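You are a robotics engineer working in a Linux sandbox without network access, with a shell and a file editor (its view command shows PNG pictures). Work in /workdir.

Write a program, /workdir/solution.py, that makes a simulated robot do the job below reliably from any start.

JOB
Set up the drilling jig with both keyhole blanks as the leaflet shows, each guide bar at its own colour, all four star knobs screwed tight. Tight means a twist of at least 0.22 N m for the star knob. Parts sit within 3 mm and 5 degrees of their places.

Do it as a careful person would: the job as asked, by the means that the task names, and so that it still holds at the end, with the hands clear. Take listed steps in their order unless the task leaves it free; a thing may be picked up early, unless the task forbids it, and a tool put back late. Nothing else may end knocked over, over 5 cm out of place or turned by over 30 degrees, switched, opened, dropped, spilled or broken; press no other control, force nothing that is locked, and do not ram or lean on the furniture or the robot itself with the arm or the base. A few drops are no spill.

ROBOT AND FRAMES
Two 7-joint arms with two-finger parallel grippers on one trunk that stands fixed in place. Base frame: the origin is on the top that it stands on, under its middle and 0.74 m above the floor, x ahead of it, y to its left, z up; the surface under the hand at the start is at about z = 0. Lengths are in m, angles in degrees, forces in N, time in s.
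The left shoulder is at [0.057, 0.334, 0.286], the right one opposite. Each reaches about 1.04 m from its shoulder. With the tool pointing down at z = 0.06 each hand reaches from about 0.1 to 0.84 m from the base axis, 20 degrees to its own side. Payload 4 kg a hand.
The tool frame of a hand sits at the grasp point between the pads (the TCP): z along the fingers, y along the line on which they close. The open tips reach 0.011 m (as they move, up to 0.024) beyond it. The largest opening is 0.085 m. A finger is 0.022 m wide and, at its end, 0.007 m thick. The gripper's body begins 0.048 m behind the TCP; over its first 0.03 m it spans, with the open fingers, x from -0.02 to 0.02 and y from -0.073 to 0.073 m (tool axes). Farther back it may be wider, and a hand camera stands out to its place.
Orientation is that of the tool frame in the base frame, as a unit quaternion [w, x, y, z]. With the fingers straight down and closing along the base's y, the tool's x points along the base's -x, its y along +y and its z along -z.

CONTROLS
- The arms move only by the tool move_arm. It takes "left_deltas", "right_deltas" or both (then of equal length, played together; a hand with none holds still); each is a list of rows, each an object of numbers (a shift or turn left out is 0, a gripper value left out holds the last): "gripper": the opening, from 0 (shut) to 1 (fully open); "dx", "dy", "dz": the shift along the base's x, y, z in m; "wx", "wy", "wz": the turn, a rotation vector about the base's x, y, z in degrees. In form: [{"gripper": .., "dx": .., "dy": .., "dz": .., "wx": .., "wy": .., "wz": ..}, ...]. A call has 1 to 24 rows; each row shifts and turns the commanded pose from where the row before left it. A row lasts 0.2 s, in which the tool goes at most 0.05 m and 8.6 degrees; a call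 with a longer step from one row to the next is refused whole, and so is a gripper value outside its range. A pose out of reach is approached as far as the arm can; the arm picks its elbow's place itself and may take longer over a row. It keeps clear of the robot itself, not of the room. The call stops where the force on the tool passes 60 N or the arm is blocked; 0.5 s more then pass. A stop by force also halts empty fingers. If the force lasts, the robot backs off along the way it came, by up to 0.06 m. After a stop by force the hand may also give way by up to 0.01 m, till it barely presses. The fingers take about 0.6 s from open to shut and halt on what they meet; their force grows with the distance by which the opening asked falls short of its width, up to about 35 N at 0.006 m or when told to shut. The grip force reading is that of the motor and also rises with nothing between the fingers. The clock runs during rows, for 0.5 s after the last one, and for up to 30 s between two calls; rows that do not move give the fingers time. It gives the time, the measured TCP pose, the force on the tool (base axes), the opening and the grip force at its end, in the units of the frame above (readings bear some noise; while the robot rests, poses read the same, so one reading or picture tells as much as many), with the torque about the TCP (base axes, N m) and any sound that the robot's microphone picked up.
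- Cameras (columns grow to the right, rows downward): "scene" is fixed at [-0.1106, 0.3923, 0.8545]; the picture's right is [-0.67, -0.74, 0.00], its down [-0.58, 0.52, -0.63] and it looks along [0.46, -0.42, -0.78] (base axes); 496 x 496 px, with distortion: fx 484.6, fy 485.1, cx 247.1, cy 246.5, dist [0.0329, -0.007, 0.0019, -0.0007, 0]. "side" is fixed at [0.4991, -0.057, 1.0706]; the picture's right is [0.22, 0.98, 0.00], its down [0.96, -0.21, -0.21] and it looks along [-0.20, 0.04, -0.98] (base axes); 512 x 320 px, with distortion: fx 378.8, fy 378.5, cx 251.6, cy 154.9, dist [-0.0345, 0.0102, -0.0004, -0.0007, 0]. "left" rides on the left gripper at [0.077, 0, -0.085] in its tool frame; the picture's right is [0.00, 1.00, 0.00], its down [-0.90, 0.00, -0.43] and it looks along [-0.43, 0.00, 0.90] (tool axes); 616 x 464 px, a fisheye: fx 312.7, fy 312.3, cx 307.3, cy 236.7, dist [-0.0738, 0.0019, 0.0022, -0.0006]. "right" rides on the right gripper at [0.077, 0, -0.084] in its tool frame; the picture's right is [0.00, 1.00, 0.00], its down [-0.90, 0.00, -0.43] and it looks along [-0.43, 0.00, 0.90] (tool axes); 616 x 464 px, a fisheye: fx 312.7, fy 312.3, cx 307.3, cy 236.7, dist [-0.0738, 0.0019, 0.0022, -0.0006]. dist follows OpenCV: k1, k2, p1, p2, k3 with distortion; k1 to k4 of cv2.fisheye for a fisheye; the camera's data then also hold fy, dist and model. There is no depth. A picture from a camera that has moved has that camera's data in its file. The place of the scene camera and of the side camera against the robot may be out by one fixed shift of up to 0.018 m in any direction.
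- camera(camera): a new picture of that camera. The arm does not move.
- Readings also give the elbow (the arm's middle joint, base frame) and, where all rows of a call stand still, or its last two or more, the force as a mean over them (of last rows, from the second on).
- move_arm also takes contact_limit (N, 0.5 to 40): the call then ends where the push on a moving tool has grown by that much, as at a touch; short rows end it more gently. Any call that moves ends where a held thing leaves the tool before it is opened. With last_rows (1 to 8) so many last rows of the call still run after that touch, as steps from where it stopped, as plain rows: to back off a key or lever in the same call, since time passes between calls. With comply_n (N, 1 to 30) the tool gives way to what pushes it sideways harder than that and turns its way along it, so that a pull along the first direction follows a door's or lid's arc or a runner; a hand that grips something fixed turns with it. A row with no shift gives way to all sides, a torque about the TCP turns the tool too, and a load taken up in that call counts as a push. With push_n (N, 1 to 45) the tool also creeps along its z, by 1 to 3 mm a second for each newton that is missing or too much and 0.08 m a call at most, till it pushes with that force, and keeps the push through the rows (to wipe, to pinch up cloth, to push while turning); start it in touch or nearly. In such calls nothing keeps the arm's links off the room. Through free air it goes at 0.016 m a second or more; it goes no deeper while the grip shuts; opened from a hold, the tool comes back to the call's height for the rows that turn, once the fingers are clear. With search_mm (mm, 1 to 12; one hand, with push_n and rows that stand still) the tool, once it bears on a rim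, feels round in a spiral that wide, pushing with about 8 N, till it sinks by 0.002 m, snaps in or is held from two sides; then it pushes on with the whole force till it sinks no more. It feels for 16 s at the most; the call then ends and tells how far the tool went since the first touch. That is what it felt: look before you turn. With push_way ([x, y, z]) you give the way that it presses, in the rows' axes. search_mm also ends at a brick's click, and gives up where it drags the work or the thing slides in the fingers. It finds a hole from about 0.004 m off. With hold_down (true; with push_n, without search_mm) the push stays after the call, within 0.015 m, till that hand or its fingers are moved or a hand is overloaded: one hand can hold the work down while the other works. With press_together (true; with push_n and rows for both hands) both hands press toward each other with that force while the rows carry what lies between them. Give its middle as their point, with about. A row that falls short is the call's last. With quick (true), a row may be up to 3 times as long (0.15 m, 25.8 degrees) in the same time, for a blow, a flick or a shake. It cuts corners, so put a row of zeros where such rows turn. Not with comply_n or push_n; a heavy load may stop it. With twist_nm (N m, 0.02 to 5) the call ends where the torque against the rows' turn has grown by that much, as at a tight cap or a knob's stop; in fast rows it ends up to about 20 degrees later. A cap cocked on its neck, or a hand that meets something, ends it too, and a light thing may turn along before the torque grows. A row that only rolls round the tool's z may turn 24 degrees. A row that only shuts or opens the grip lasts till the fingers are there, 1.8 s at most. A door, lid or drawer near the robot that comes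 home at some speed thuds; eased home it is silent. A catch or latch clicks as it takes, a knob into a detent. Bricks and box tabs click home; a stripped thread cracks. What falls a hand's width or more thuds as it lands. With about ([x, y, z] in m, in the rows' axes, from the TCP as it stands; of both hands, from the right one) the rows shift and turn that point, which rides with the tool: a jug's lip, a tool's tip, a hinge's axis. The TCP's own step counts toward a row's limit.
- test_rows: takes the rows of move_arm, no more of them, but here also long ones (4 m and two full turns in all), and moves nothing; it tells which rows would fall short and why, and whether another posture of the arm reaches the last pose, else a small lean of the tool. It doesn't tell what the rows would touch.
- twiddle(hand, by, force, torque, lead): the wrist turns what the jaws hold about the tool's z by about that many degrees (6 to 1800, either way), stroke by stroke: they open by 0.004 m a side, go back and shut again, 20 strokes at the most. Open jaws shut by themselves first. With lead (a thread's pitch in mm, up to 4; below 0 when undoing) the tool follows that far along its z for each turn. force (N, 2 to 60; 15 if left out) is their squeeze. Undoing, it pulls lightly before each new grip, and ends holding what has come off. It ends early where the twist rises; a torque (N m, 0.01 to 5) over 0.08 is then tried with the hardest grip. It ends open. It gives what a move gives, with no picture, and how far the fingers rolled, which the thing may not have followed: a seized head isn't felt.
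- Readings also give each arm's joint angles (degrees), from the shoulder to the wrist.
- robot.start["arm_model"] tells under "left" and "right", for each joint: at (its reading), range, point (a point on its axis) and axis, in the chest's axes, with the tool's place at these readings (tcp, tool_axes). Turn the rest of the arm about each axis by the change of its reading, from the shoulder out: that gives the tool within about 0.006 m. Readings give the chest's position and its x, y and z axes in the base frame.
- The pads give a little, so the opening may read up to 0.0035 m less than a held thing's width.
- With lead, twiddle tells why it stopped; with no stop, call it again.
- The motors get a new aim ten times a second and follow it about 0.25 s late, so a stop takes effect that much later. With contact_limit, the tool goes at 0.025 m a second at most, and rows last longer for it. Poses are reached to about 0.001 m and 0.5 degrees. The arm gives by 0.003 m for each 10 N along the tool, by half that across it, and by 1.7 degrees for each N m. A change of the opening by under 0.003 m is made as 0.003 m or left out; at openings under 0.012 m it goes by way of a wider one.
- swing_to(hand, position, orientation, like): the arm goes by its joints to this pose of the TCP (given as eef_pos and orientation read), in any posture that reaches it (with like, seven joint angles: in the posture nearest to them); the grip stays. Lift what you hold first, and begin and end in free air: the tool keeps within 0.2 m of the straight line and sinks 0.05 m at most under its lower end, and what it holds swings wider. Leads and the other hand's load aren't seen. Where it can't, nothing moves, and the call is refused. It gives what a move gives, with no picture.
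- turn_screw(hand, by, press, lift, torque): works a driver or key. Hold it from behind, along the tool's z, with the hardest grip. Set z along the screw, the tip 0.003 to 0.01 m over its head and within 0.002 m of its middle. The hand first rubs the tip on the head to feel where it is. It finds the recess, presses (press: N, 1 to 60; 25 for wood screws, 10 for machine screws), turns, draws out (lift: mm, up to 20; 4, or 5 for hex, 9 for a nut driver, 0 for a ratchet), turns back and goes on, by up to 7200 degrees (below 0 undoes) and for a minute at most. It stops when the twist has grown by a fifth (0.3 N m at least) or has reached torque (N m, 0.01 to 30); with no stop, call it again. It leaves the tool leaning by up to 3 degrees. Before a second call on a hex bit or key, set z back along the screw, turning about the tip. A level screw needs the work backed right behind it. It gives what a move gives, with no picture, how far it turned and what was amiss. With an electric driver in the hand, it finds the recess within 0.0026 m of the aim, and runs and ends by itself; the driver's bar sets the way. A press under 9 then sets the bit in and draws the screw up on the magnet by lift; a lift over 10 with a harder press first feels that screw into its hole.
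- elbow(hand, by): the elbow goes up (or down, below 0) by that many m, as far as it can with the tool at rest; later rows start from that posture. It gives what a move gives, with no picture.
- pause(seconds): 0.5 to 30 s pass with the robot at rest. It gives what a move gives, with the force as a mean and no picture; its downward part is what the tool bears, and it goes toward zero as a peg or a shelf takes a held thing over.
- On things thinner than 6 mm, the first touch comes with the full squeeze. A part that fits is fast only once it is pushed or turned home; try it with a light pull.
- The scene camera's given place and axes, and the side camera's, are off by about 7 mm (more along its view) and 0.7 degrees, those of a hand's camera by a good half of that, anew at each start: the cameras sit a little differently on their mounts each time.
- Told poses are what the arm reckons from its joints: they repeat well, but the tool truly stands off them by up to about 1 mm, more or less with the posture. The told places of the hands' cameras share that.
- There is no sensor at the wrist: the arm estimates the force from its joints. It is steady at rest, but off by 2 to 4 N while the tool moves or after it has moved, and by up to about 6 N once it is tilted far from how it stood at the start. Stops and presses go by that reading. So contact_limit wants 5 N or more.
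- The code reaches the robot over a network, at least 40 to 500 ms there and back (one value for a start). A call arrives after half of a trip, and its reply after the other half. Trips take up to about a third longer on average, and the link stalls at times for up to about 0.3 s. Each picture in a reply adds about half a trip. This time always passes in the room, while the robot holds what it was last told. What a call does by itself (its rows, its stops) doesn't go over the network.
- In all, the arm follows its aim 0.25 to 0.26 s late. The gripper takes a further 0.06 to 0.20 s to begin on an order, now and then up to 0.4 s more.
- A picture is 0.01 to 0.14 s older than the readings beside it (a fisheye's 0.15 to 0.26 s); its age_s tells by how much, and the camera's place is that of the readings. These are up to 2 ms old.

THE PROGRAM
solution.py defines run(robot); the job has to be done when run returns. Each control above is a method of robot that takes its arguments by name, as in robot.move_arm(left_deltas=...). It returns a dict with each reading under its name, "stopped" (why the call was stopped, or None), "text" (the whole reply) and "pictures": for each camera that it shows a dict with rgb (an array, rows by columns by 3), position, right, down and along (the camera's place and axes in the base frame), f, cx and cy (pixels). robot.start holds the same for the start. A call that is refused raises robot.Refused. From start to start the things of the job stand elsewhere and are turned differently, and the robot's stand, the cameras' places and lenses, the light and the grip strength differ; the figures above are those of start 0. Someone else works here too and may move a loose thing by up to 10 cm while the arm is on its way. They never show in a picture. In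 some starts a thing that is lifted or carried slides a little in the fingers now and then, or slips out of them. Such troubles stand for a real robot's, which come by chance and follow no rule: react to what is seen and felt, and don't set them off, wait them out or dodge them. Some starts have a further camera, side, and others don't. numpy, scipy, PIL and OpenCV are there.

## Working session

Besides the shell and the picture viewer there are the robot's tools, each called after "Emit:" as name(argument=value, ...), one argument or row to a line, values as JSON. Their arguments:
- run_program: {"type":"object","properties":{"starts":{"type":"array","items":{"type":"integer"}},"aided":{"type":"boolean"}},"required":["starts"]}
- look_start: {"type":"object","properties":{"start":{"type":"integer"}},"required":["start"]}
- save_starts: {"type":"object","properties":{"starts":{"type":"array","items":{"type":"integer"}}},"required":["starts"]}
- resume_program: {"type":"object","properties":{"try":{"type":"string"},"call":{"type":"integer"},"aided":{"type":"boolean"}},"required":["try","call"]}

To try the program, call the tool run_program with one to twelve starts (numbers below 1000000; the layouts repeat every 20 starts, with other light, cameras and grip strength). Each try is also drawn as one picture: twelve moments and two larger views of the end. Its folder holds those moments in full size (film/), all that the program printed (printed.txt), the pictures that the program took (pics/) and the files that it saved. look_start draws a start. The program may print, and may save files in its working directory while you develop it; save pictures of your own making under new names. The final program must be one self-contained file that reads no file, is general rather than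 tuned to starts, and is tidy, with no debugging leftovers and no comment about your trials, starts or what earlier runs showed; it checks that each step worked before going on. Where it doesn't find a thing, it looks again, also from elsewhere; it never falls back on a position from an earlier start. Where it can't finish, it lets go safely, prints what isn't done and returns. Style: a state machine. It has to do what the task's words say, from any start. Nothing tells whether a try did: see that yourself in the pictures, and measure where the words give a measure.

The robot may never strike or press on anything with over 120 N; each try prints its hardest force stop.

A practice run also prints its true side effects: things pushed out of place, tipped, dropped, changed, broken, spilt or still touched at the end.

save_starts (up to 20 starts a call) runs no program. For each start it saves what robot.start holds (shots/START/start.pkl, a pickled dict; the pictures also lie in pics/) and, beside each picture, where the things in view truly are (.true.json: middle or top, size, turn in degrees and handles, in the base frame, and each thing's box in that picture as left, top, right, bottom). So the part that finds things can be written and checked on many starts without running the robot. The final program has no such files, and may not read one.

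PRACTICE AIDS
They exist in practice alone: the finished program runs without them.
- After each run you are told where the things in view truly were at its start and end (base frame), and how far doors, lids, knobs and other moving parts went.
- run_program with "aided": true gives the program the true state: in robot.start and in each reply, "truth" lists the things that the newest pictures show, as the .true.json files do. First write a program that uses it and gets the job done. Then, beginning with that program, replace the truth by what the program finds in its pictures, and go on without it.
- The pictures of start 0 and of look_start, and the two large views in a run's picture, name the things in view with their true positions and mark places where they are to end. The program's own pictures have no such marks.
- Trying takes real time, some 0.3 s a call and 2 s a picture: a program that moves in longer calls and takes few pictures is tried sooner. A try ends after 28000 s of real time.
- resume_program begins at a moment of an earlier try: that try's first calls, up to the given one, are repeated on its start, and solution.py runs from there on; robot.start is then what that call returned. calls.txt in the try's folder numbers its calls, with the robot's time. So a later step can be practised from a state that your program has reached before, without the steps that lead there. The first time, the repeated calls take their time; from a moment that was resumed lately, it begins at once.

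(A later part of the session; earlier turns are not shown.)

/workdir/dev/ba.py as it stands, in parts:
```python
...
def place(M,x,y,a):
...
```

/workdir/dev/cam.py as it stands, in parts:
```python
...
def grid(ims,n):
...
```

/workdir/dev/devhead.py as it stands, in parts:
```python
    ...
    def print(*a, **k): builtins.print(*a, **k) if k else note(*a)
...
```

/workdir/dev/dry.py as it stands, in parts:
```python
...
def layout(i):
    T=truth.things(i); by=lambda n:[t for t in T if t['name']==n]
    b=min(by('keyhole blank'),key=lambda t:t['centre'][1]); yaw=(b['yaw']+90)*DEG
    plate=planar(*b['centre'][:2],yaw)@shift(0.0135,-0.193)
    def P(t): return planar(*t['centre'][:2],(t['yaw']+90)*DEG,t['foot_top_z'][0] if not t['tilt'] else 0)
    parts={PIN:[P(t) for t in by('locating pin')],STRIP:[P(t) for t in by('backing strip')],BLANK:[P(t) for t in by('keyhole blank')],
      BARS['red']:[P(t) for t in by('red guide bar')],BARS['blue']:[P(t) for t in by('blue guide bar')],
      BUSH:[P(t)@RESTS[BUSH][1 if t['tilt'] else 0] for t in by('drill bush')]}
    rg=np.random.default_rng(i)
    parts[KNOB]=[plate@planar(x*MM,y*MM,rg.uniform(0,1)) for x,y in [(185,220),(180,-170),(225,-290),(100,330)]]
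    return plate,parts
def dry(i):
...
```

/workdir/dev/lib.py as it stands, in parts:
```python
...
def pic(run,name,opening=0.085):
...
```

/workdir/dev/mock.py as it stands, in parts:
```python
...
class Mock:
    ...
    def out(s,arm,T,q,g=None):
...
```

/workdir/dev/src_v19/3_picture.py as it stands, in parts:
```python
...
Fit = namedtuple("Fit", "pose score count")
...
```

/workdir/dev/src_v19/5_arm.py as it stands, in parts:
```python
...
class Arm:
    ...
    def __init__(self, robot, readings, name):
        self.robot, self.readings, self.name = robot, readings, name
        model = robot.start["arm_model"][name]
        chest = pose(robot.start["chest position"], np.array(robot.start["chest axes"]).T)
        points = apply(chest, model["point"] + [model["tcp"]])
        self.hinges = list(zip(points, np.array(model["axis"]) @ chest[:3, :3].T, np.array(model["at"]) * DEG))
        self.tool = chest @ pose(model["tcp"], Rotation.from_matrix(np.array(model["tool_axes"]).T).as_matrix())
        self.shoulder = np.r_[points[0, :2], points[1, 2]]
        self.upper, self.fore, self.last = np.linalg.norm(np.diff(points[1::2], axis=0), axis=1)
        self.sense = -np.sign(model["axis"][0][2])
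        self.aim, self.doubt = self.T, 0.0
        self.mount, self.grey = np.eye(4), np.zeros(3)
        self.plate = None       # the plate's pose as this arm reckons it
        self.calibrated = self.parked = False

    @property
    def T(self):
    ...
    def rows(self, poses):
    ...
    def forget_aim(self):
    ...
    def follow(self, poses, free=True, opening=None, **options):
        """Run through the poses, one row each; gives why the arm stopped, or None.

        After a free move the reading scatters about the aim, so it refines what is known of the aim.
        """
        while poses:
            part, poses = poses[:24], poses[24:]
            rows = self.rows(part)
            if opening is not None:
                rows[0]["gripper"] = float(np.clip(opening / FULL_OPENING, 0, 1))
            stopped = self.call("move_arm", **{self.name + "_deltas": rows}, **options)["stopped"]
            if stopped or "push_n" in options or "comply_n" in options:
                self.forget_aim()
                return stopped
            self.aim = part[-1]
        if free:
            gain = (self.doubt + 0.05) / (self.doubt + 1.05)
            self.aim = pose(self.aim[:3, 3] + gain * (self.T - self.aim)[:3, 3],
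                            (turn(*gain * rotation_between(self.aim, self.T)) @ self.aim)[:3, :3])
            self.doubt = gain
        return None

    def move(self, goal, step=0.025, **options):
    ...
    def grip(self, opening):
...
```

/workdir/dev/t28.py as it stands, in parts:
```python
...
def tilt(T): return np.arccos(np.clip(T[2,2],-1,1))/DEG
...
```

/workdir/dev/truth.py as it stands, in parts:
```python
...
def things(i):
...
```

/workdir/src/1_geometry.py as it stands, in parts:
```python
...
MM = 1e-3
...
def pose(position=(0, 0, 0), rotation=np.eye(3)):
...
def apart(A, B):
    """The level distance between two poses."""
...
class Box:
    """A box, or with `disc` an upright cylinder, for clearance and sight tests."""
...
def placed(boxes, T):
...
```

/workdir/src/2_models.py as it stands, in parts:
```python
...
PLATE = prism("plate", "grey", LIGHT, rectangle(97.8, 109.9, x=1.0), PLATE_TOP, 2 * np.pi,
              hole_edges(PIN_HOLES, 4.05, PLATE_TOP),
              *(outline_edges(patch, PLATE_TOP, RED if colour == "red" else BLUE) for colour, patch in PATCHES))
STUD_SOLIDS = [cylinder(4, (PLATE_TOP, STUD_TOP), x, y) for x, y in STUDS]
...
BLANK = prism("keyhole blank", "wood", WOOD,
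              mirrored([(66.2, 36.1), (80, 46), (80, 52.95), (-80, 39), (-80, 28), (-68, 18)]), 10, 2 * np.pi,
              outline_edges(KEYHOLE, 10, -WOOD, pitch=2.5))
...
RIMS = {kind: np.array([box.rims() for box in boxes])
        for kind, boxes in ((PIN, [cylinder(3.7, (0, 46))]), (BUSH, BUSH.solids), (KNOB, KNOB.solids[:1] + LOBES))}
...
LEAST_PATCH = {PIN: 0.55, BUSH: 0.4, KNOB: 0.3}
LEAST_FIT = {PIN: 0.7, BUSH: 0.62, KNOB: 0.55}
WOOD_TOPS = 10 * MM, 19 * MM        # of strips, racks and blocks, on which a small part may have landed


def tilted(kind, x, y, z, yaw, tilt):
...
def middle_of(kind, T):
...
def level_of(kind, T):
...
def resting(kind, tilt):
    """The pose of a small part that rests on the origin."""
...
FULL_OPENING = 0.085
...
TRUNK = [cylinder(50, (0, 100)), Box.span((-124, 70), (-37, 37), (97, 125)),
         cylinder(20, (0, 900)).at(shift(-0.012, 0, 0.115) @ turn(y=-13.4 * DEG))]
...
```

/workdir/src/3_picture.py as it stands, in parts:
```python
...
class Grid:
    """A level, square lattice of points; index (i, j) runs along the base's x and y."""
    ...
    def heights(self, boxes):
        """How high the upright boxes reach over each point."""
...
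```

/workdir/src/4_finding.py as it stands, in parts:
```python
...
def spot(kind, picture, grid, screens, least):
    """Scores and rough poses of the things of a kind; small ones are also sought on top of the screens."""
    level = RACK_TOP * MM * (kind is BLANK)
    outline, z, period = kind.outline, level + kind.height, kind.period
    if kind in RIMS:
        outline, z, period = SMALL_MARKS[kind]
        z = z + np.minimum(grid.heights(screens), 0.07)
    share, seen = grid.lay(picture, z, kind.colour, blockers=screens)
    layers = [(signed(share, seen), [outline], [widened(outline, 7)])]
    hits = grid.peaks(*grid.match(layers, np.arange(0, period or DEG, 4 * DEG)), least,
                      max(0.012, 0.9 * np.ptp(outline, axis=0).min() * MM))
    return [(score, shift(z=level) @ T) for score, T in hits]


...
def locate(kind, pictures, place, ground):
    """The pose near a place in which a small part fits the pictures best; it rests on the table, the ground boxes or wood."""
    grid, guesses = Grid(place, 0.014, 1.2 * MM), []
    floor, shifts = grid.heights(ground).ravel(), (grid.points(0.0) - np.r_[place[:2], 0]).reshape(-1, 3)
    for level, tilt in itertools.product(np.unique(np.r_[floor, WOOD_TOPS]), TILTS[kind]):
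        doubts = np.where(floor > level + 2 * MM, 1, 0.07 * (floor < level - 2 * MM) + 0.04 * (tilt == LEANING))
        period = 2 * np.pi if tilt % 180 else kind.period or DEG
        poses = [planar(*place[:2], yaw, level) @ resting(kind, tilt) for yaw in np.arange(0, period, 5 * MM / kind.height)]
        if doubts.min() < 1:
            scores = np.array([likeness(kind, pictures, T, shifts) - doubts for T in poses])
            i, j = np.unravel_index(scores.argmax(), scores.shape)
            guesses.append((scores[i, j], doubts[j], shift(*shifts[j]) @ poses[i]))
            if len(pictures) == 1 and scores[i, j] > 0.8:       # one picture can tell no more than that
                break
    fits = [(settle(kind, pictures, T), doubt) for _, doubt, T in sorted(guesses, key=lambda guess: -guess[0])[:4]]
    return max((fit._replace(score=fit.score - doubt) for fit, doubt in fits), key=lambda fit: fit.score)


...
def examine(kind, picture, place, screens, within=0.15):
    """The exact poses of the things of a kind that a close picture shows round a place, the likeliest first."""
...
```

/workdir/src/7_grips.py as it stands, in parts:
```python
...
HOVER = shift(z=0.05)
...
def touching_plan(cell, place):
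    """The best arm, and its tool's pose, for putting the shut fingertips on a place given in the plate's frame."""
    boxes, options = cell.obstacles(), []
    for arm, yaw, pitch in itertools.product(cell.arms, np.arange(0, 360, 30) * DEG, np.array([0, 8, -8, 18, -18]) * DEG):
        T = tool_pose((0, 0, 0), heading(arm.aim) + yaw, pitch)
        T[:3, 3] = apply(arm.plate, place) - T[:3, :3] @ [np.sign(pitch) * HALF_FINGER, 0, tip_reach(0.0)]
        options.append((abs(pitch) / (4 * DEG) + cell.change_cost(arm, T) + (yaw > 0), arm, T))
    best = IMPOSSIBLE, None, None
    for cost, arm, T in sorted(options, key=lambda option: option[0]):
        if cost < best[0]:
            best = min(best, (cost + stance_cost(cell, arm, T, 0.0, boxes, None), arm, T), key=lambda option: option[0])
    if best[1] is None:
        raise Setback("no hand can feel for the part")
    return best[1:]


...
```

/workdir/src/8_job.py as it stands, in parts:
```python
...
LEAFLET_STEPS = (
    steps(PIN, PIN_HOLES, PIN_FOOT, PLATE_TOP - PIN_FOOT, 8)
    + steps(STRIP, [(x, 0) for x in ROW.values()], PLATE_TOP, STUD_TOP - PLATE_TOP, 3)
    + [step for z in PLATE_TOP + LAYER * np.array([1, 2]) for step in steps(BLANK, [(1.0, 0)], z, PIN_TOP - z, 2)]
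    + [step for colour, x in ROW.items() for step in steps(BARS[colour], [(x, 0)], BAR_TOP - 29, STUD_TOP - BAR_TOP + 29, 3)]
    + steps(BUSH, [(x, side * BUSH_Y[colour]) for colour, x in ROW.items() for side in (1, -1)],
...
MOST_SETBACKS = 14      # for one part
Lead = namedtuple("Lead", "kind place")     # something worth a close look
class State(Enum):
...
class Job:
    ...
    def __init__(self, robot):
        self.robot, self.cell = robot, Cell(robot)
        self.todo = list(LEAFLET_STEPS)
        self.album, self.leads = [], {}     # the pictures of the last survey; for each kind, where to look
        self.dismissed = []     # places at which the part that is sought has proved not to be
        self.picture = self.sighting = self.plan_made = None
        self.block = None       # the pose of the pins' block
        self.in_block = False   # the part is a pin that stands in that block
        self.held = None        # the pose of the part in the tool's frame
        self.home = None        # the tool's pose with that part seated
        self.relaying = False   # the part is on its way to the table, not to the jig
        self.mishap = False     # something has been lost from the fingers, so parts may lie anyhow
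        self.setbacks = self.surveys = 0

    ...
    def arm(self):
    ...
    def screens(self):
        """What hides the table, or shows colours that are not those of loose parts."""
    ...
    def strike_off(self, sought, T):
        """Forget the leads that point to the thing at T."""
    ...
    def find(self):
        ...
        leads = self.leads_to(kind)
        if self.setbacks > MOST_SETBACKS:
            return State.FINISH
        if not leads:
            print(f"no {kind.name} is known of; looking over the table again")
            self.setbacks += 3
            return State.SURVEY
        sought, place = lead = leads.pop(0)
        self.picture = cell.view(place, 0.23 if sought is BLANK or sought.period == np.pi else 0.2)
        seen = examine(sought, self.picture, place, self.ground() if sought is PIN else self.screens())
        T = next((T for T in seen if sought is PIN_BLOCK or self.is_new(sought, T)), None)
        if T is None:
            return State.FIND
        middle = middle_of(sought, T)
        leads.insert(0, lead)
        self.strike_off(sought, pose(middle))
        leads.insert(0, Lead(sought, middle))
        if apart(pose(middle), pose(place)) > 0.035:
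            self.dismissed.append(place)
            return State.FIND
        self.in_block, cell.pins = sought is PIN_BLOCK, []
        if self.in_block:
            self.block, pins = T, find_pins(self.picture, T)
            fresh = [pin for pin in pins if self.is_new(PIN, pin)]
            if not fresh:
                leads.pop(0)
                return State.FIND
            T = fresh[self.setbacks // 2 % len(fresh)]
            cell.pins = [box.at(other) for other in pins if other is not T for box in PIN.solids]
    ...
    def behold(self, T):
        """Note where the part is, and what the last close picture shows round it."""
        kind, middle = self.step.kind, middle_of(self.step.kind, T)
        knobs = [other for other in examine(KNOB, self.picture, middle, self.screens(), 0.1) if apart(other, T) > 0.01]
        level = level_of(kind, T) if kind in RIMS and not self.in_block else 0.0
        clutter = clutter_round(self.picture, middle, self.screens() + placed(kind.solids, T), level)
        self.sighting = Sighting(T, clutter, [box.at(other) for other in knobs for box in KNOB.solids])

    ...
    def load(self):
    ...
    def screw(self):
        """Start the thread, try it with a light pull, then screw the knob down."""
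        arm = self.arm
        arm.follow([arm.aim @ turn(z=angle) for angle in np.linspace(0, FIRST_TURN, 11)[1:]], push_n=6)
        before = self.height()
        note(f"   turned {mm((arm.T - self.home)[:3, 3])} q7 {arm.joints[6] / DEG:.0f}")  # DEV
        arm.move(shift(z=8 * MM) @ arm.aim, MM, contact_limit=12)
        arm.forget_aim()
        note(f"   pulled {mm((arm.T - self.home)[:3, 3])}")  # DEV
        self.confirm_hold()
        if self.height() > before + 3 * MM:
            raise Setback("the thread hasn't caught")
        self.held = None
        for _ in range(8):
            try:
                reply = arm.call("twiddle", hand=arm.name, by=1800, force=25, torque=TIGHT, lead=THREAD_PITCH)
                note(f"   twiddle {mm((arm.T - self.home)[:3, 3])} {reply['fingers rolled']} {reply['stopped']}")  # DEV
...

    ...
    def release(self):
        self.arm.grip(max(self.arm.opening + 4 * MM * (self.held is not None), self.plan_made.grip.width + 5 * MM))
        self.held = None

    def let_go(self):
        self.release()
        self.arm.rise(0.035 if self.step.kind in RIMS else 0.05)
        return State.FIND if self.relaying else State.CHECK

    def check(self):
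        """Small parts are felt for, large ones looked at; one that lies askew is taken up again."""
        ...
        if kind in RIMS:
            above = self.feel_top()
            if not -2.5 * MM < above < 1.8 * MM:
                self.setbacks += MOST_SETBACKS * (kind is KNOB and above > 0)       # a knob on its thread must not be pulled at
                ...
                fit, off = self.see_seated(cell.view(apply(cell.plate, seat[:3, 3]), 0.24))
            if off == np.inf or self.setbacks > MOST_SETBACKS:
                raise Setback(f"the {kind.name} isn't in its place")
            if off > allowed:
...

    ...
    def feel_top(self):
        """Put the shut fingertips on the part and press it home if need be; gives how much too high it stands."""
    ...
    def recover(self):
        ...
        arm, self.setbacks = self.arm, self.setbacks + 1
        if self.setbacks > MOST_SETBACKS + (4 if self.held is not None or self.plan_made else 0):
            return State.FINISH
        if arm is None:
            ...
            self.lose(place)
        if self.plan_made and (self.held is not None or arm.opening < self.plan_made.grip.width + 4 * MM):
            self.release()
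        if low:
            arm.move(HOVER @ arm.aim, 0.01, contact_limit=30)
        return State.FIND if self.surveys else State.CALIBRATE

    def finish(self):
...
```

```bash
cd /workdir; python3 - <<'E'
import sys; sys.path.insert(0,'dev'); from sub import sub
sub('5','''        self.calibrated = self.parked = False
''','''        self.calibrated = self.parked = False
        self.shut = False       # the fingers have been told to shut
''')
sub('5','''                rows[0]["gripper"] = float(np.clip(opening / FULL_OPENING, 0, 1))
''','''                rows[0]["gripper"], self.shut = float(np.clip(opening / FULL_OPENING, 0, 1)), opening == 0
''')
sub('8','''        self.arm.grip(max(self.arm.opening + 4 * MM * (self.held is not None), self.plan_made.grip.width + 5 * MM))
        self.held = None

    def let_go(self):
        self.release()
''','''        if self.arm.shut:
            self.arm.grip(max(self.arm.opening, self.plan_made.grip.width) + 5 * MM)
        self.held = None

    def let_go(self):
        self.unchecked = not self.relaying
        self.release()
''')
sub('8','''                arm.forget_aim()
                if "torque''','''                arm.forget_aim()
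                arm.shut = False
                if "torque''')
sub('8','''        self.mishap = False ''','''        self.unchecked = False  # a part has been let go on the jig, but not yet judged
        self.mishap = False ''')
sub('8','''            above = self.feel_top()
''','''            above, self.unchecked = self.feel_top(), False
''')
sub('8','''            if off == np.inf or self.setbacks > MOST_SETBACKS:
''','''            self.unchecked = False
            if off == np.inf or off > allowed and self.setbacks > MOST_SETBACKS:
''')
sub('8','''        if self.setbacks > MOST_SETBACKS + (4 if self.held is not None or self.plan_made else 0):
''','''        if self.setbacks > (MOST_SETBACKS + 4 if self.surveys else 4):
''')
sub('8','''        if self.plan_made and (self.held is not None or arm.opening < self.plan_made.grip.width + 4 * MM):
            self.release()
        if low:
            arm.move(HOVER @ arm.aim, 0.01, contact_limit=30)
        return State.FIND if self.surveys else State.CALIBRATE
''','''        self.release()
        if low:
            arm.move(HOVER @ arm.aim, 0.01, contact_limit=30)
        return State.CHECK if self.unchecked else State.FIND if self.surveys else State.CALIBRATE
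''')
sub('8',"0.23 if sought is BLANK or sought.period == np.pi else 0.2","0.2 if sought in RIMS else 0.23")
sub('8','''        if T is None:
            return State.FIND
        middle = middle_of(sought, T)
        leads.insert(0, lead)
        self.strike_off(sought, pose(middle))
        leads.insert(0, Lead(sought, middle))
        if apart(pose(middle), pose(place)) > 0.035:
            self.dismissed.append(place)
            return State.FIND
''','''        if T is not None:
            leads.insert(0, lead)
            self.strike_off(sought, pose(middle_of(sought, T)))
            leads.insert(0, Lead(sought, middle_of(sought, T)))
        if T is None or apart(pose(leads[0].place), pose(place)) > 0.035:
            self.dismissed += [place] * (sought is not PIN_BLOCK)
            return State.FIND
''')
sub('8','''        knobs = [other for other in examine(KNOB, self.picture, middle, self.screens(), 0.1) if apart(other, T) > 0.01]
''','''        knobs = [other for other in examine(KNOB, self.picture, middle, self.screens(), 0.1)
                 if apart(pose(middle_of(KNOB, other)), pose(middle)) > 0.015]
''')
sub('4',"z = z + np.minimum(grid.heights(screens), 0.07)","z = z + np.minimum(grid.heights(screens), HIGHEST_REST)")
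sub('4',"np.unique(np.r_[floor, WOOD_TOPS])","np.unique(np.r_[floor[floor < HIGHEST_REST], WOOD_TOPS])")
sub('4','''    return max((fit._replace(score=fit.score - doubt) for fit, doubt in fits), key=lambda fit: fit.score)
''','''    return max((fit._replace(score=fit.score - doubt) for fit, doubt in fits), key=lambda fit: fit.score,
               default=Fit(pose(place), 0.0, 0))
''')
sub('2',"on which a small part may have landed\n","on which a small part may have landed\nHIGHEST_REST = 58 * MM              # above the guide bars nothing stays lying\n")
sub('7',"    for arm, yaw, pitch in itertools.product(cell.arms,","    for arm, yaw, pitch in itertools.product(cell.arms,")
sub('dev/dry.py',"RESTS[BUSH][1 if t['tilt'] else 0]","resting(BUSH,90 if t['tilt'] else 0)")
E
cat > dev/t31.py <<'E'
# small-part search on the overhead pictures of whole runs
import sys;sys.path.insert(0,'dev')
from t28 import *
for run in sys.argv[1:]:
    i=int(run.split('start')[1]); tr=[np.array(t['centre']) for t in truth.things(i%20) if t['name']=='drill bush']
    cal=pickle.load(open(f'runs/{run}/cal.pkl','rb')); out=[]
    jig=PLATE.solids+STUD_SOLIDS
    for s in LEAFLET_STEPS[:12]: jig=jig+placed(s.kind.solids,s.seat)
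    S=TRUNK+[Box(*b) for b in cal['leaflets']]+placed(jig,cal['plate'])
    for f in sorted(glob.glob(f'runs/{run}/pics/*_*t.png')):
        if '/000_' in f: continue
        d=json.load(open(f[:-4]+'.json'))
        if not(0.197<d['position'][2]<0.203 and d['along'][2]<-0.9): continue
        p=pic(run,os.path.basename(f)[:-4]); place=p.eye*[1,1,0]
        for kind in (BUSH,KNOB):
            for sc,T in spot(kind,p,Grid(place,0.17,MM),S,LEAST_PATCH[kind])[:8]:
                fit=locate(kind,[p],T[:3,3],S); m=middle_of(kind,fit.pose)
                out.append((kind.name[-4:],round(sc,2),round(fit.score,2),round(tilt(fit.pose)),round(level_of(kind,fit.pose)*1e3),m,np.linalg.norm(m[:2]-place[:2])))
    for kn in ('bush','knob'):
        groups=[]
        for o in out:
            if o[0]==kn:
                g=next((g for g in groups if np.linalg.norm(g[0][5][:2]-o[5][:2])<0.012),None)
                g.append(o) if g else groups.append([o])
        print(run[-2:],kn,' | '.join(f"({g[0][5][0]*1e3:.0f},{g[0][5][1]*1e3:.0f}) "+' '.join(f"{o[2]:.2f}"+(f"t{o[3]}" if o[3] else '')+(f"l{o[4]}" if o[4] else '')+'c'*bool(o[6]<0.03) for o in sorted(g,key=lambda o:o[6])[:3]) for g in groups),flush=True)
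E
export OMP_NUM_THREADS=1; (python3 dev/t31.py 019_start2{0,1,3,4} > /tmp/o1 2>&1 & python3 dev/t31.py 019_start{27,28,30,31} > /tmp/o2 2>&1; wait); cat /tmp/o1 /tmp/o2
```

```text
20 bush (303,-213) 1.11c | (436,-313) 1.12c 0.99 | (413,300) 1.13c | (561,-274) 1.13c 0.96 | (363,33) 0.65l57 0.55t180l57 | (403,-521) 0.66t180 | (405,-586) 0.70t180 | (274,30) 0.70t90l57
20 knob (474,-185) 0.96c 0.85 0.95 | (300,-83) 0.39t70l19 | (307,-117) 0.40t70l19 | (387,-108) 0.36t90l19 | (444,190) 0.97c 0.73 | (468,-427) 0.94c 0.82 1.05 | (403,37) 0.24t90l19 | (314,63) 0.47t90l18 | (401,78) 0.39t90l18 0.29t180l18 | (418,108) 0.62c 0.63 | (406,-115) 0.48t90l18 | (353,69) 0.41t180l57 | (267,71) 1.00l57 | (307,50) 0.41t70l19 | (400,11) 0.38t90l18 | (400,-37) 0.33t90l19
21 bush (132,-3) 1.13c 1.00 | (323,78) 0.67t90l57 0.36t90l57 | (374,81) 1.03c | (380,131) 1.08c 1.06 | (311,87) 0.68t180l57 0.71t90l57 | (416,320) 1.15c | (311,-6) 0.92t180l57 | (217,3) 0.65t180l57
21 knob (318,127) 0.39t90l57 0.37t180l57 | (246,100) 0.41t90l19 | (328,13) 0.32t90l57 | (261,102) 0.47t70l19 0.55t90l18 0.46t90l18 | (350,68) 0.34t90l18c 0.33t180l19 | (350,20) 0.36t90l19 0.35l18 0.28t90l19 | (283,102) 0.48t90l47 | (351,102) 0.37t90l18 0.41t70l18 | (383,237) 0.92c 0.83 1.08 | (350,120) 0.35t70l18 | (221,87) 0.37t90l57 | (257,-33) 0.40t70l18 0.41t90l18 | (179,-9) 0.29t90l19 | (210,-35) 0.36t70l57 | (181,38) 0.31t70l19 | (177,-48) 0.36t70l18 | (456,413) 0.97c 0.98c 0.99c | (524,104) 0.40t70l10 | (411,-154) 0.93c | (407,-83) 0.81 0.52 | (354,-45) 0.33t70l19 | (338,35) 0.30t180l47 | (335,-6) 0.35t70l47 | (261,-52) 0.33t90l19 | (338,69) 0.29t180l47 | (482,537) 0.31t90 0.40t70l10 0.33t90
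23 bush (439,110) 0.95t90c | (440,-56) 1.14c 1.01 1.04 | (439,-135) 1.13c 0.97 | (324,-126) 0.86t90c 0.87t90c 0.86t90c | (504,-151) 1.14c 0.99 0.94 | (405,-421) 0.64t180c 0.63t180c 0.65t180c | (405,-485) 0.66t180c 0.66t180c 0.62t180c | (405,-550) 0.72t180 0.71t180 0.67t180
23 knob (398,68) 0.36t70l19 | (401,162) 0.40t70l18 | (399,111) 0.35t70l18 0.30t90l19 | (329,15) 0.39t70l18 0.41t70l18 | (512,-97) 0.97 0.99 0.94 | (315,20) 0.44t90l19 | (354,2) 0.40t90l57 | (402,12) 0.32t70l19 0.29t180l18 | (302,15) 0.36t70l18 0.36t70l18 | (391,-5) 0.33t70l19 | (322,-554) 0.31t90l10
24 bush (124,-143) 1.14c 1.01 | (452,2) 1.07c | (461,211) 1.12c 1.03 | (428,165) 1.10c | (316,39) 0.76t90l57 | (313,26) 0.67t90l57 | (313,-60) 0.85l57 | (219,-49) 0.73t180l57 0.70t90l57
24 knob (324,59) 0.36t90l28 | (334,-37) 0.39t90l47 | (244,52) 0.32t90l18 | (270,55) 0.43t90l19 0.47t70l18 0.42t70l19 | (182,-101) 0.42t70l18 0.28t180l18 | (183,5) 0.34t90l18c | (217,-106) 0.35t90l57 0.27t180l18 | (187,-64) 0.32t90l47 | (265,-79) 0.42t90l18 0.37t70l18 0.34t90l19 | (248,-113) 0.42t90l19 | (175,-15) 0.34l18 | (383,167) 0.82c 0.78 0.83 | (354,-31) 0.28t70l18 | (362,60) 0.28t70l19 0.27t70l18 | (360,-0) 0.25t90l19 0.26t90l19 | (377,293) 0.91 1.01 0.98 | (346,39) 0.30t90l19 | (363,73) 0.28t90l19 | (378,35) 0.24t70 | (351,81) 0.31t70l19 | (392,-248) 0.92c | (344,-192) 0.97c 0.92c 0.96c | (353,-112) 0.42t90l18 0.49t90l18 0.40t180l18 | (272,-119) 0.38t90l19 0.37t70l19 0.45t70l18 | (312,70) 0.84l57 | (345,-51) 0.32t70l18 0.33l47 0.37l47 | (345,-13) 0.32t70l18 | (260,-103) 0.36t70l19 0.40t90l18 | (342,-78) 0.33t70l18 | (310,-88) 0.53l57 0.63l57 0.63l57 | (349,-95) 0.40t90l18 0.36t180l18 0.35t90l18 | (220,-122) 0.29t70l10 0.24t70 0.28t70 | (347,-65) 0.42t90l18
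27 bush (177,-88) 1.12c | (363,-58) 0.70l57 | (408,53) 1.12c | (513,-253) 0.92t90c 0.95t90c 0.94t90c
27 knob (458,60) 0.87 | (447,200) 1.06 | (319,-47) 0.44t90l18 | (398,-27) 0.39t90l18 | (398,-59) 0.37t90l19 | (397,-95) 0.37t90l19 0.29t70l18 | (460,-287) 0.93 0.92 0.95 | (556,-353) 0.85 0.95 0.92 | (412,-138) 0.32t90l18 0.34t70l19 0.36t70l19 | (410,-206) 0.39t70l19 0.45t70l19 0.35t70l18 | (405,-148) 0.34t70l19 0.33t70l18 | (412,-192) 0.34t70l19
28 bush (423,372) 1.03c | (179,276) 1.09c | (159,321) 1.08c 1.06 | (572,61) 1.13c | (367,340) 0.74t90l57 | (270,357) 0.66t180l57
28 knob (400,326) 0.37t90l18 | (398,369) 0.36t70l19c 0.27t90l19 | (337,322) 0.37t70l57 | (398,411) 0.34t70l18 | (322,324) 0.41l18 0.41t70l18 0.43t90l19 | (445,221) 0.96c 0.55 | (308,321) 0.49t90l18 | (271,303) 0.45l57 0.32t70l57 | (228,326) 0.31t90l19 | (223,301) 0.41t70l19 | (223,382) 0.29t70l19 | (268,327) 0.34t70l57 | (590,124) 0.96c 0.82 0.80 | (404,292) 0.41t70l19 0.40t70l18 | (403,393) 0.31t180l19 0.31t90l18 | (505,108) 0.96c 0.91 | (497,553) 0.89c | (496,651) 0.94c 0.93 | (343,178) 0.88c | (310,293) 0.37t90l19 | (348,298) 0.58t90l18
30 bush (427,194) 1.09c | (190,159) 1.12c | (320,-14) 0.43t90l19 | (332,-28) 1.09c | (360,45) 0.77t180l57 0.50t180l57 | (360,128) 0.96t180l57 0.74t180l57 0.64t90l57 | (408,-320) 1.15c | (403,-419) 0.62t180 | (267,129) 0.65t180l57 | (271,60) 0.65t90l57 | (271,48) 0.71l57
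30 knob (400,170) 0.38t90l18 0.32t70l19 | (400,118) 0.36l19 0.36t90l19 0.43t180l19 | (318,149) 0.43t90l19 0.52t90l19 | (339,169) 0.36t90l57 | (436,304) 0.91c 0.93c 0.60 | (286,43) 0.35t70l57 | (310,10) 0.45t70l19 | (283,157) 0.38t90l57 | (229,82) 0.31t90l18 | (324,133) 0.32t90l47 | (329,22) 0.40t70l19 0.38t70l19 | (301,24) 0.43t90l19 0.35t90l19 | (389,24) 0.30t90l19 0.40t70l19 | (396,79) 0.36t70l19 | (395,64) 0.38t90l19 | (307,-4) 0.32t70l19 0.44t70l19 | (473,-141) 0.97c 0.88 0.89 | (466,-92) 0.95c 0.93c | (404,6) 0.31t70l18 0.31t70l18 | (390,53) 0.27t90l19 | (385,137) 0.33t70l47 0.35t90l47 | (386,94) 0.30t180l51 | (303,155) 0.45t70l19 0.43t90l19 | (327,158) 0.28t90l18 | (360,177) 0.29t90l57c 0.38t180l57 | (574,368) 0.93c 0.98 | (317,165) 0.44t70l19 | (301,378) 0.76t90c 0.78t90c 0.78t90c | (399,190) 0.42t90l18c 0.43t180l18 | (406,204) 0.42t70l10 | (362,7) 0.84l57 | (315,185) 0.36t90l19
31 bush (425,-34) 1.02c | (168,-179) 1.10c | (222,-191) 0.89t90c 0.87t90 | (419,236) 1.12c | (558,-227) 1.11c | (361,35) 0.73t180l57 | (268,26) 0.68t180l57 | (363,-59) 0.60t90l57
31 knob (376,57) 0.42t90l28 | (387,-37) 0.30t90l47 | (296,51) 0.39t70l19 0.34t90l19 | (321,53) 0.41t90l18 0.49t70l19 | (269,-106) 0.27t180l18 | (294,-62) 0.36t90l47 | (400,-24) 0.36t90l18c | (400,7) 0.36t90l18 0.38t90l18 | (466,-179) 0.92 0.91 0.86 | (351,43) 0.39t90l57 | (400,58) 0.37t90l18 | (315,-82) 0.37t70l19 0.43t70l19 0.43t70l19 | (298,-111) 0.31t90l19 0.42t90l19 | (230,-87) 0.30t70l18 | (224,-115) 0.31t180l18 0.43t70l19 | (478,228) 0.95c 0.97 | (508,302) 0.96 1.02 | (398,101) 0.47t90l18 0.44t180l19 | (319,70) 0.39t90l19 | (503,-287) 0.99c 0.95t70c 0.95t70c | (414,-121) 0.40t70l19 0.40t90l19 | (408,87) 0.41t90l19 0.41t90l19 0.34t90l18 | (327,92) 0.47t90l18 | (522,83) 0.27t70 | (388,-21) 0.34t180l47 | (391,28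) 0.33t90l47 | (365,77) 0.30t70l57c
```

```bash
cd /workdir && ls && wc -l src/* && cat build.py && ls dev runs | head -150
```

```text
build.py
dev
exp.py
pics
runs
shots
solution.py
src
start0
truth.py
  147 src/1_geometry.py
  180 src/2_models.py
  248 src/3_picture.py
  203 src/4_finding.py
  176 src/5_arm.py
  280 src/6_cell.py
  187 src/7_grips.py
  495 src/8_job.py
 1916 total
import sys,glob,re,pickle
src=''.join(open(f).read() for f in sorted(glob.glob('src/*.py')))
if sys.argv[1:]==['final']:
    out=''.join(l for l in src.splitlines(True) if not l.rstrip().endswith('# DEV'))
else:
    res=open(sys.argv[1],'rb').read() if sys.argv[1:] else None
    if res: print('resume at call',pickle.loads(res)['n'])
    out=src+open('dev/devhead.py').read()+f'RESUME = {res!r}\n'+open('dev/devtail.py').read()
compile(out,'solution.py','exec'); open('solution.py','w').write(out)
dev:
ba.py
ba2.py
ba3.py
base0.py
cam.py
devhead.py
devtail.py
drops.py
dry.py
e1.py
e2.py
e3.py
e4.py
he0.npy
lg
lib.py
main_survey.py
mock.py
nv
ov.py
src_v19
sub.py
t1.py
t10.py
t11.py
t12.py
t13.py
t14.py
t15.py
t16.py
t17.py
t18.py
t19.py
t2.py
t20.py
t21.py
t22.py
t23.py
t24.py
t25.py
t26.py
t27.py
t28.py
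t29.py
t3.py
t30.py
t31.py
t4.py
t5.py
t6.py
t7.py
t8.py
t9.py
truth.py

runs:
002_start5
003_start0
004_start0
005_start0
006_start0
007_start0
008_start0
009_start1
009_start3
009_start5
009_start6
010_start0
011_start0
012_start0
013_start0
013_start5
014_start5
015_start5
016_start0
016_start1
016_start14
016_start18
016_start2
016_start3
016_start4
016_start5
016_start6
016_start7
016_start8
016_start9
017_start3
017_start9
018_start3
018_start9
019_start20
019_start21
019_start22
019_start23
019_start24
019_start25
019_start26
019_start27
019_start28
019_start29
019_start30
019_start31
020_start40
020_start42
020_start45
020_start49
020_start53
020_start56
```

```bash
cd /workdir && cat src/1* src/2*
```

```text
"""Set up the drilling jig as its leaflet shows.

A state machine takes the leaflet's steps in order: locating pins, backing
strips, keyhole blanks, guide bars, drill bushes, star knobs.  Every part is
found with a hand camera, measured again just before it is gripped, lined up
with the jig in a picture that shows both, seated by feel and then checked.

Lengths are in m and angles in radians; shapes are written in mm.  A pose is a
4 x 4 matrix.  A part's own frame lies in the middle of its underside, z up.
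"""
import itertools
from collections import namedtuple
from dataclasses import dataclass
from enum import Enum, auto
from functools import lru_cache, partial

import cv2
import numpy as np
from scipy import ndimage, optimize, stats
from scipy.spatial.transform import Rotation

MM = 1e-3
DEG = np.pi / 180
UP = np.array([0.0, 0.0, 1.0])


# ---------------------------------------------------------------- geometry

def pose(position=(0, 0, 0), rotation=np.eye(3)):
    T = np.eye(4)
    T[:3, :3], T[:3, 3] = rotation, position
    return T


def shift(x=0.0, y=0.0, z=0.0):
    return pose((x, y, z))


def turn(x=0.0, y=0.0, z=0.0):
    return pose(rotation=cv2.Rodrigues(np.array([x, y, z], float))[0])


def planar(x, y, yaw=0.0, z=0.0):
    return shift(x, y, z) @ turn(z=yaw)


def inverse(T):
    return pose(-T[:3, :3].T @ T[:3, 3], T[:3, :3].T)


def apply(T, points):
    return np.asarray(points) @ T[:3, :3].T + T[:3, 3]


def nudged(T, step):
    """The pose after a small shift and turn in its own frame."""
    return T @ shift(*step[:3]) @ turn(*step[3:])


def rotation_between(A, B):
    """The rotation vector, in base axes, that takes pose A to pose B."""
    return Rotation.from_matrix(B[:3, :3] @ A[:3, :3].T).as_rotvec()


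def heading(T):
    """The turn of a pose about the vertical, read from its y axis."""
    return np.arctan2(-T[0, 1], T[1, 1])


def wrap(angle, period=2 * np.pi):
    return (angle + period / 2) % period - period / 2


def apart(A, B):
    """The level distance between two poses."""
    return np.hypot(*(A[:2, 3] - B[:2, 3]))


def unit(v):
    return v / (np.linalg.norm(v, axis=-1, keepdims=True) + 1e-12)


class Box:
    """A box, or with `disc` an upright cylinder, for clearance and sight tests."""

    def __init__(self, T, half, disc=False):
        self.T, self.half, self.disc = T, np.asarray(half, float), disc

    @classmethod
    def span(cls, x, y, z, disc=False):
        low, high = np.sort(np.array([x, y, z], float) * MM).T
        return cls(pose((low + high) / 2), (high - low) / 2, disc)

    def at(self, T):
        return Box(T @ self.T, self.half, self.disc)

    def grown(self, by):
        return Box(self.T, self.half + by, self.disc)

    def local(self, points):
        return (points - self.T[:3, 3]) @ self.T[:3, :3]

    def distance(self, points):
        q = np.abs(self.local(points))
        if self.disc:
            q = np.stack([np.hypot(q[:, 0], q[:, 1]), q[:, 2]], axis=1) - self.half[1:]
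        else:
            q = q - self.half
        return np.linalg.norm(np.maximum(q, 0), axis=1) + np.minimum(q.max(axis=1), 0)

    def hides(self, eye, points, margin=1 * MM):
        """Which of the points this box covers as seen from `eye`."""
        start = self.local(eye)
        way = self.local(points) - start + 1e-12
        a, b = (-self.half - margin - start) / way, (self.half + margin - start) / way
        enter, leave = np.minimum(a, b).max(axis=-1), np.maximum(a, b).min(axis=-1)
        return (enter < leave) & (enter < 1) & (leave > 0)

    def rims(self):
        """Points round both ends of a cylinder."""
        angle = np.arange(48) * np.pi / 12
        return apply(self.T, np.c_[np.cos(angle), np.sin(angle), np.repeat([-1, 1], 24)] * self.half)

    def skin(self, pitch):
        """Points all over the surface, about `pitch` apart."""
        x, y, z = (np.linspace(-1, 1, int(np.ceil(2 * h / pitch)) + 1) for h in self.half)
        grid = np.array(list(itertools.product(x, y, z)))
        grid = grid[np.abs(grid).max(axis=1) == 1]
        if self.disc:
            grid[:, :2] = unit(grid[:, :2]) * np.abs(grid[:, :2]).max(axis=1, keepdims=True)
        return apply(self.T, grid * self.half)


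def cylinder(radius, z, x=0.0, y=0.0):
    return Box.span((x - radius, x + radius), (y - radius, y + radius), z, disc=True)


def rod(a, b, radius):
    along = unit(b - a)
    across = unit(np.cross(along, UP + 1e-3))
    axes = np.c_[across, np.cross(along, across), along]
    return Box(pose((a + b) / 2, axes), (radius, radius, np.linalg.norm(b - a) / 2 + radius), disc=True)


def placed(boxes, T):
    return [box.at(T) for box in boxes]


# ---------------------------------------------------------------- what things look like

# Directions in RGB along which the inside of an outline exceeds its outside.
RED, BLUE, WOOD = np.array([0.8, -0.45, -0.4]), np.array([-0.75, -0.3, 0.55]), np.array([0.85, 0.4, -0.3])
GOLD, LIGHT = np.array([0.7, 0.3, -0.65]), np.array([0.65, 0.6, 0.45])

# Points along edges, with outward normals, colour steps, and whether a side face can lie beyond.
Edges = namedtuple("Edges", "points normals tones walled")


def joined(*edges):
    return Edges(*(np.concatenate(column) for column in zip(*edges)))


def circle(radius, x=0.0, y=0.0, corners=24):
    angle = np.arange(corners) * 2 * np.pi / corners
    return np.c_[x + radius * np.cos(angle), y + radius * np.sin(angle)]


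def rectangle(half_x, half_y, x=0.0, y=0.0):
    return np.array([[-1, -1], [1, -1], [1, 1], [-1, 1]]) * [half_x, half_y] + np.array([x, y], float)


def widened(outline, by):
    return cv2.convexHull((outline[:, None] + circle(by, corners=8)).reshape(-1, 2).astype(np.float32))[:, 0]


def mirrored(half):
    """The outline whose left half, from +x round to -x, is given."""
    return np.array(half + [(x, -y) for x, y in reversed(half)], float)


def outline_edges(outline, z, tone, walled=False, pitch=4.0):
    """Edges along an anticlockwise outline at height z."""
    points, normals = [], []
    for a, b in zip(outline, np.roll(outline, -1, axis=0)):
        count = max(1, int(np.linalg.norm(b - a) / pitch))
        points += [np.r_[a + (b - a) * (i + 0.5) / count, z] * MM for i in range(count)]
        normals += [np.cross(np.r_[unit(b - a), 0], UP)] * count
    return Edges(np.array(points), np.array(normals), np.tile(tone, (len(points), 1)),
                 np.full(len(points), walled))


def hole_edges(centres, radius, z, tone=LIGHT):
    return joined(*(outline_edges(circle(radius, x, y), z, -tone) for x, y in centres))


@dataclass(eq=False)
class Kind:
    name: str
    colour: str             # the colour class that marks it
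    outline: np.ndarray     # of its top face, mm
    height: float
    period: float           # the turn that maps it on itself, 0 if it is round
    edges: Edges
    solids: list


def prism(name, colour, tone, outline, height, period, *marks, solids=None):
    low, high = outline.min(axis=0), outline.max(axis=0)
    solids = solids or [Box.span((low[0], high[0]), (low[1], high[1]), (0, height))]
    edges = joined(outline_edges(outline, height, tone, walled=True), *marks)
    return Kind(name, colour, outline, height * MM, period, edges, solids)


# The jig's plate: x points to its red end.
PLATE_TOP = 18.0
ROW = {"red": 47.0, "blue": -47.0}
STUD_Y, STUD_TOP = 82.0, 68.0
STUDS = [(x, side * STUD_Y) for x in ROW.values() for side in (1, -1)]
PIN_HOLES = [(71.8, 56.85), (71.8, 0.0), (71.8, -56.85), (-70.0, 44.6), (-71.9, 0.0), (-70.0, -44.6)]
BUSH_Y = {"red": 45.2, "blue": 37.0}
PATCHES = [(colour, rectangle(21, 22.85, x, side * 85.1)) for colour, x in ROW.items() for side in (1, -1)]
PLATE = prism("plate", "grey", LIGHT, rectangle(97.8, 109.9, x=1.0), PLATE_TOP, 2 * np.pi,
              hole_edges(PIN_HOLES, 4.05, PLATE_TOP),
              *(outline_edges(patch, PLATE_TOP, RED if colour == "red" else BLUE) for colour, patch in PATCHES))
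STUD_SOLIDS = [cylinder(4, (PLATE_TOP, STUD_TOP), x, y) for x, y in STUDS]

# Round the work, in the plate's frame: the wall behind the leaflet, and the table's far ends, where anything may stand.
WALL = Box.span((450, 1000), (-1500, 1500), (0, 1500))
FAR_ENDS = [Box.span((-600, 450), (side * 660, side * 1500), (0, 150)) for side in (1, -1)]
WORK_AREA = Box.span((-420, 380), (-580, 580), (-100, 100))
LEAFLET_WIDTH, LEAFLET_LEAN = 425.0, turn(y=-61 * DEG)


def leaflet(foot, ends):
    """The room that a leaflet takes whose foot runs along the y axis of a pose, between these ends."""
    return Box.span((0, 335), ends, (-150, 0)).at(foot @ LEAFLET_LEAN)


ANY_LEAFLET = leaflet(shift(0.21), (-1000, 1000))

RACK_TOP = 18.0     # the blanks lie on a rack

# The block in which the pins stand.
PIN_SEATS = [(x, y) for x in (-18.0, 18.0) for y in (-36.0, 0.0, 36.0)]
PIN_BLOCK = prism("pin block", "wood", WOOD, rectangle(34, 52), 18.7, np.pi)
PIN_FOOT = 5.0      # how far above the table a pin stands, in the block and in the plate

STUD_HOLES = [(0, STUD_Y), (0, -STUD_Y)]
PIN = prism("locating pin", "steel", LIGHT, circle(3.4), 46, 0, solids=[cylinder(4, (0, 46))])
STRIP = prism("backing strip", "wood", WOOD, rectangle(15, 95.1), 10, np.pi, hole_edges(STUD_HOLES, 4.5, 10))
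KEYHOLE = mirrored([(19.4, 2), (17.7, 6.1), (14.1, 9.7), (10, 11.3), (6, 11.3), (2, 9.9), (-4.5, 6.05),
                    (-9.5, 6.05), (-9.8, 12), (-22.5, 0.2)])
BLANK = prism("keyhole blank", "wood", WOOD,
              mirrored([(66.2, 36.1), (80, 46), (80, 52.95), (-80, 39), (-80, 28), (-68, 18)]), 10, 2 * np.pi,
              outline_edges(KEYHOLE, 10, -WOOD, pitch=2.5))
BARS = {colour: prism(colour + " guide bar", colour, tone, rectangle(12.1, 95), 29, np.pi,
                      hole_edges(STUD_HOLES, 4.5, 29, unit(tone + LIGHT)),
                      hole_edges([(0, BUSH_Y[colour]), (0, -BUSH_Y[colour])], 5.2, 29, unit(tone + 0.3 * LIGHT)))
        for colour, tone in (("red", RED), ("blue", BLUE))}
BUSH = prism("drill bush", "gold", GOLD, circle(7.7), 21, 0, solids=[cylinder(4.5, (0, 9.5)), cylinder(7.6, (9.5, 21))])
STAR = circle(1, corners=48) * (14.3 + 2.0 * np.cos(np.arange(48) * np.pi / 4))[:, None]
KNOB = prism("star knob", "dark", -LIGHT, STAR, 28, np.pi / 3, solids=[cylinder(9, (0, 16)), cylinder(16.3, (16, 28))])

# The small parts: the rims of the cylinders that make up their silhouettes, and the tilts at which they come to rest.
LOBES = [cylinder(13.3, (16, 28))] + [cylinder(4.3, (16, 28), x, y) for x, y in circle(12, corners=6)]
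RIMS = {kind: np.array([box.rims() for box in boxes])
        for kind, boxes in ((PIN, [cylinder(3.7, (0, 46))]), (BUSH, BUSH.solids), (KNOB, KNOB.solids[:1] + LOBES))}
LEANING = 65
TILTS = {PIN: (0, 90, LEANING), BUSH: (0, 90, 180), KNOB: (0, 70, 180, 90)}
UPRIGHT, LYING, UPSIDE_DOWN = range(3)
# The patch of colour by which each is first spotted: its outline, height and period.
SMALL_MARKS = {PIN: (rectangle(21, 2.2), 0.012, np.pi), BUSH: (BUSH.outline, 0.018, 0), KNOB: (circle(14), 0.024, 0)}
LEAST_PATCH = {PIN: 0.55, BUSH: 0.4, KNOB: 0.3}
LEAST_FIT = {PIN: 0.7, BUSH: 0.62, KNOB: 0.55}
WOOD_TOPS = 10 * MM, 19 * MM        # of strips, racks and blocks, on which a small part may have landed
HIGHEST_REST = 58 * MM              # above the guide bars nothing stays lying


def tilted(kind, x, y, z, yaw, tilt):
    """The pose of a small part with its middle at x, y, z; a knob on its side has two lobes down."""
    return planar(x, y, yaw, z) @ turn(y=tilt) @ turn(z=kind.period / 2) @ shift(z=-kind.height / 2)


def middle_of(kind, T):
    return apply(T, kind.height / 2 * UP)


def level_of(kind, T):
    return apply(T, RIMS[kind])[..., 2].min()


def resting(kind, tilt):
    """The pose of a small part that rests on the origin."""
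    T = tilted(kind, 0, 0, 0, 0, tilt * DEG)
    return shift(z=-level_of(kind, T)) @ T


def attitude(T):
    return UPRIGHT if T[2, 2] > 0.7 else LYING if T[2, 2] > -0.7 else UPSIDE_DOWN


# ---------------------------------------------------------------- the robot's own shape

FULL_OPENING = 0.085
POINTING_DOWN = turn(y=np.pi)
CAMERA_AT = np.array([0.077, 0.0, -0.085])
TRUNK = [cylinder(50, (0, 100)), Box.span((-124, 70), (-37, 37), (97, 125)),
         cylinder(20, (0, 900)).at(shift(-0.012, 0, 0.115) @ turn(y=-13.4 * DEG))]


def tip_reach(opening):
    """How far the fingertips stand beyond the TCP."""
    return np.sqrt(0.05715 ** 2 - (opening / 2 - 0.0052) ** 2) - 0.0330


def finger_boxes(opening):
    face, tip = opening / 2 / MM, tip_reach(opening) / MM
    links = [(11, (0, 7), (tip - 38, tip)), (11, (7, 14), (tip - 40, tip - 6.5)),
             (15, (-1, 32), (tip - 56, tip - 38)), (20, (-4, min(40, 73 - face)), (-48, tip - 54))]
    return [Box.span((-x, x), side * (face + np.array(y)), z) for x, y, z in links for side in (1, -1)]


PALM = Box.span((-20, 20), (-73, 73), (-100, -48))
HAND_BODY = [PALM, cylinder(40, (-150, -100)), cylinder(47, (-310, -150)),
             Box.span((-58, -30), (-21, 21), (-126, -86)), Box.span((40, 97), (-18, 18), (-128, -80)),
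             Box.span((30, 92), (-47, 47), (-185, -133))]
```

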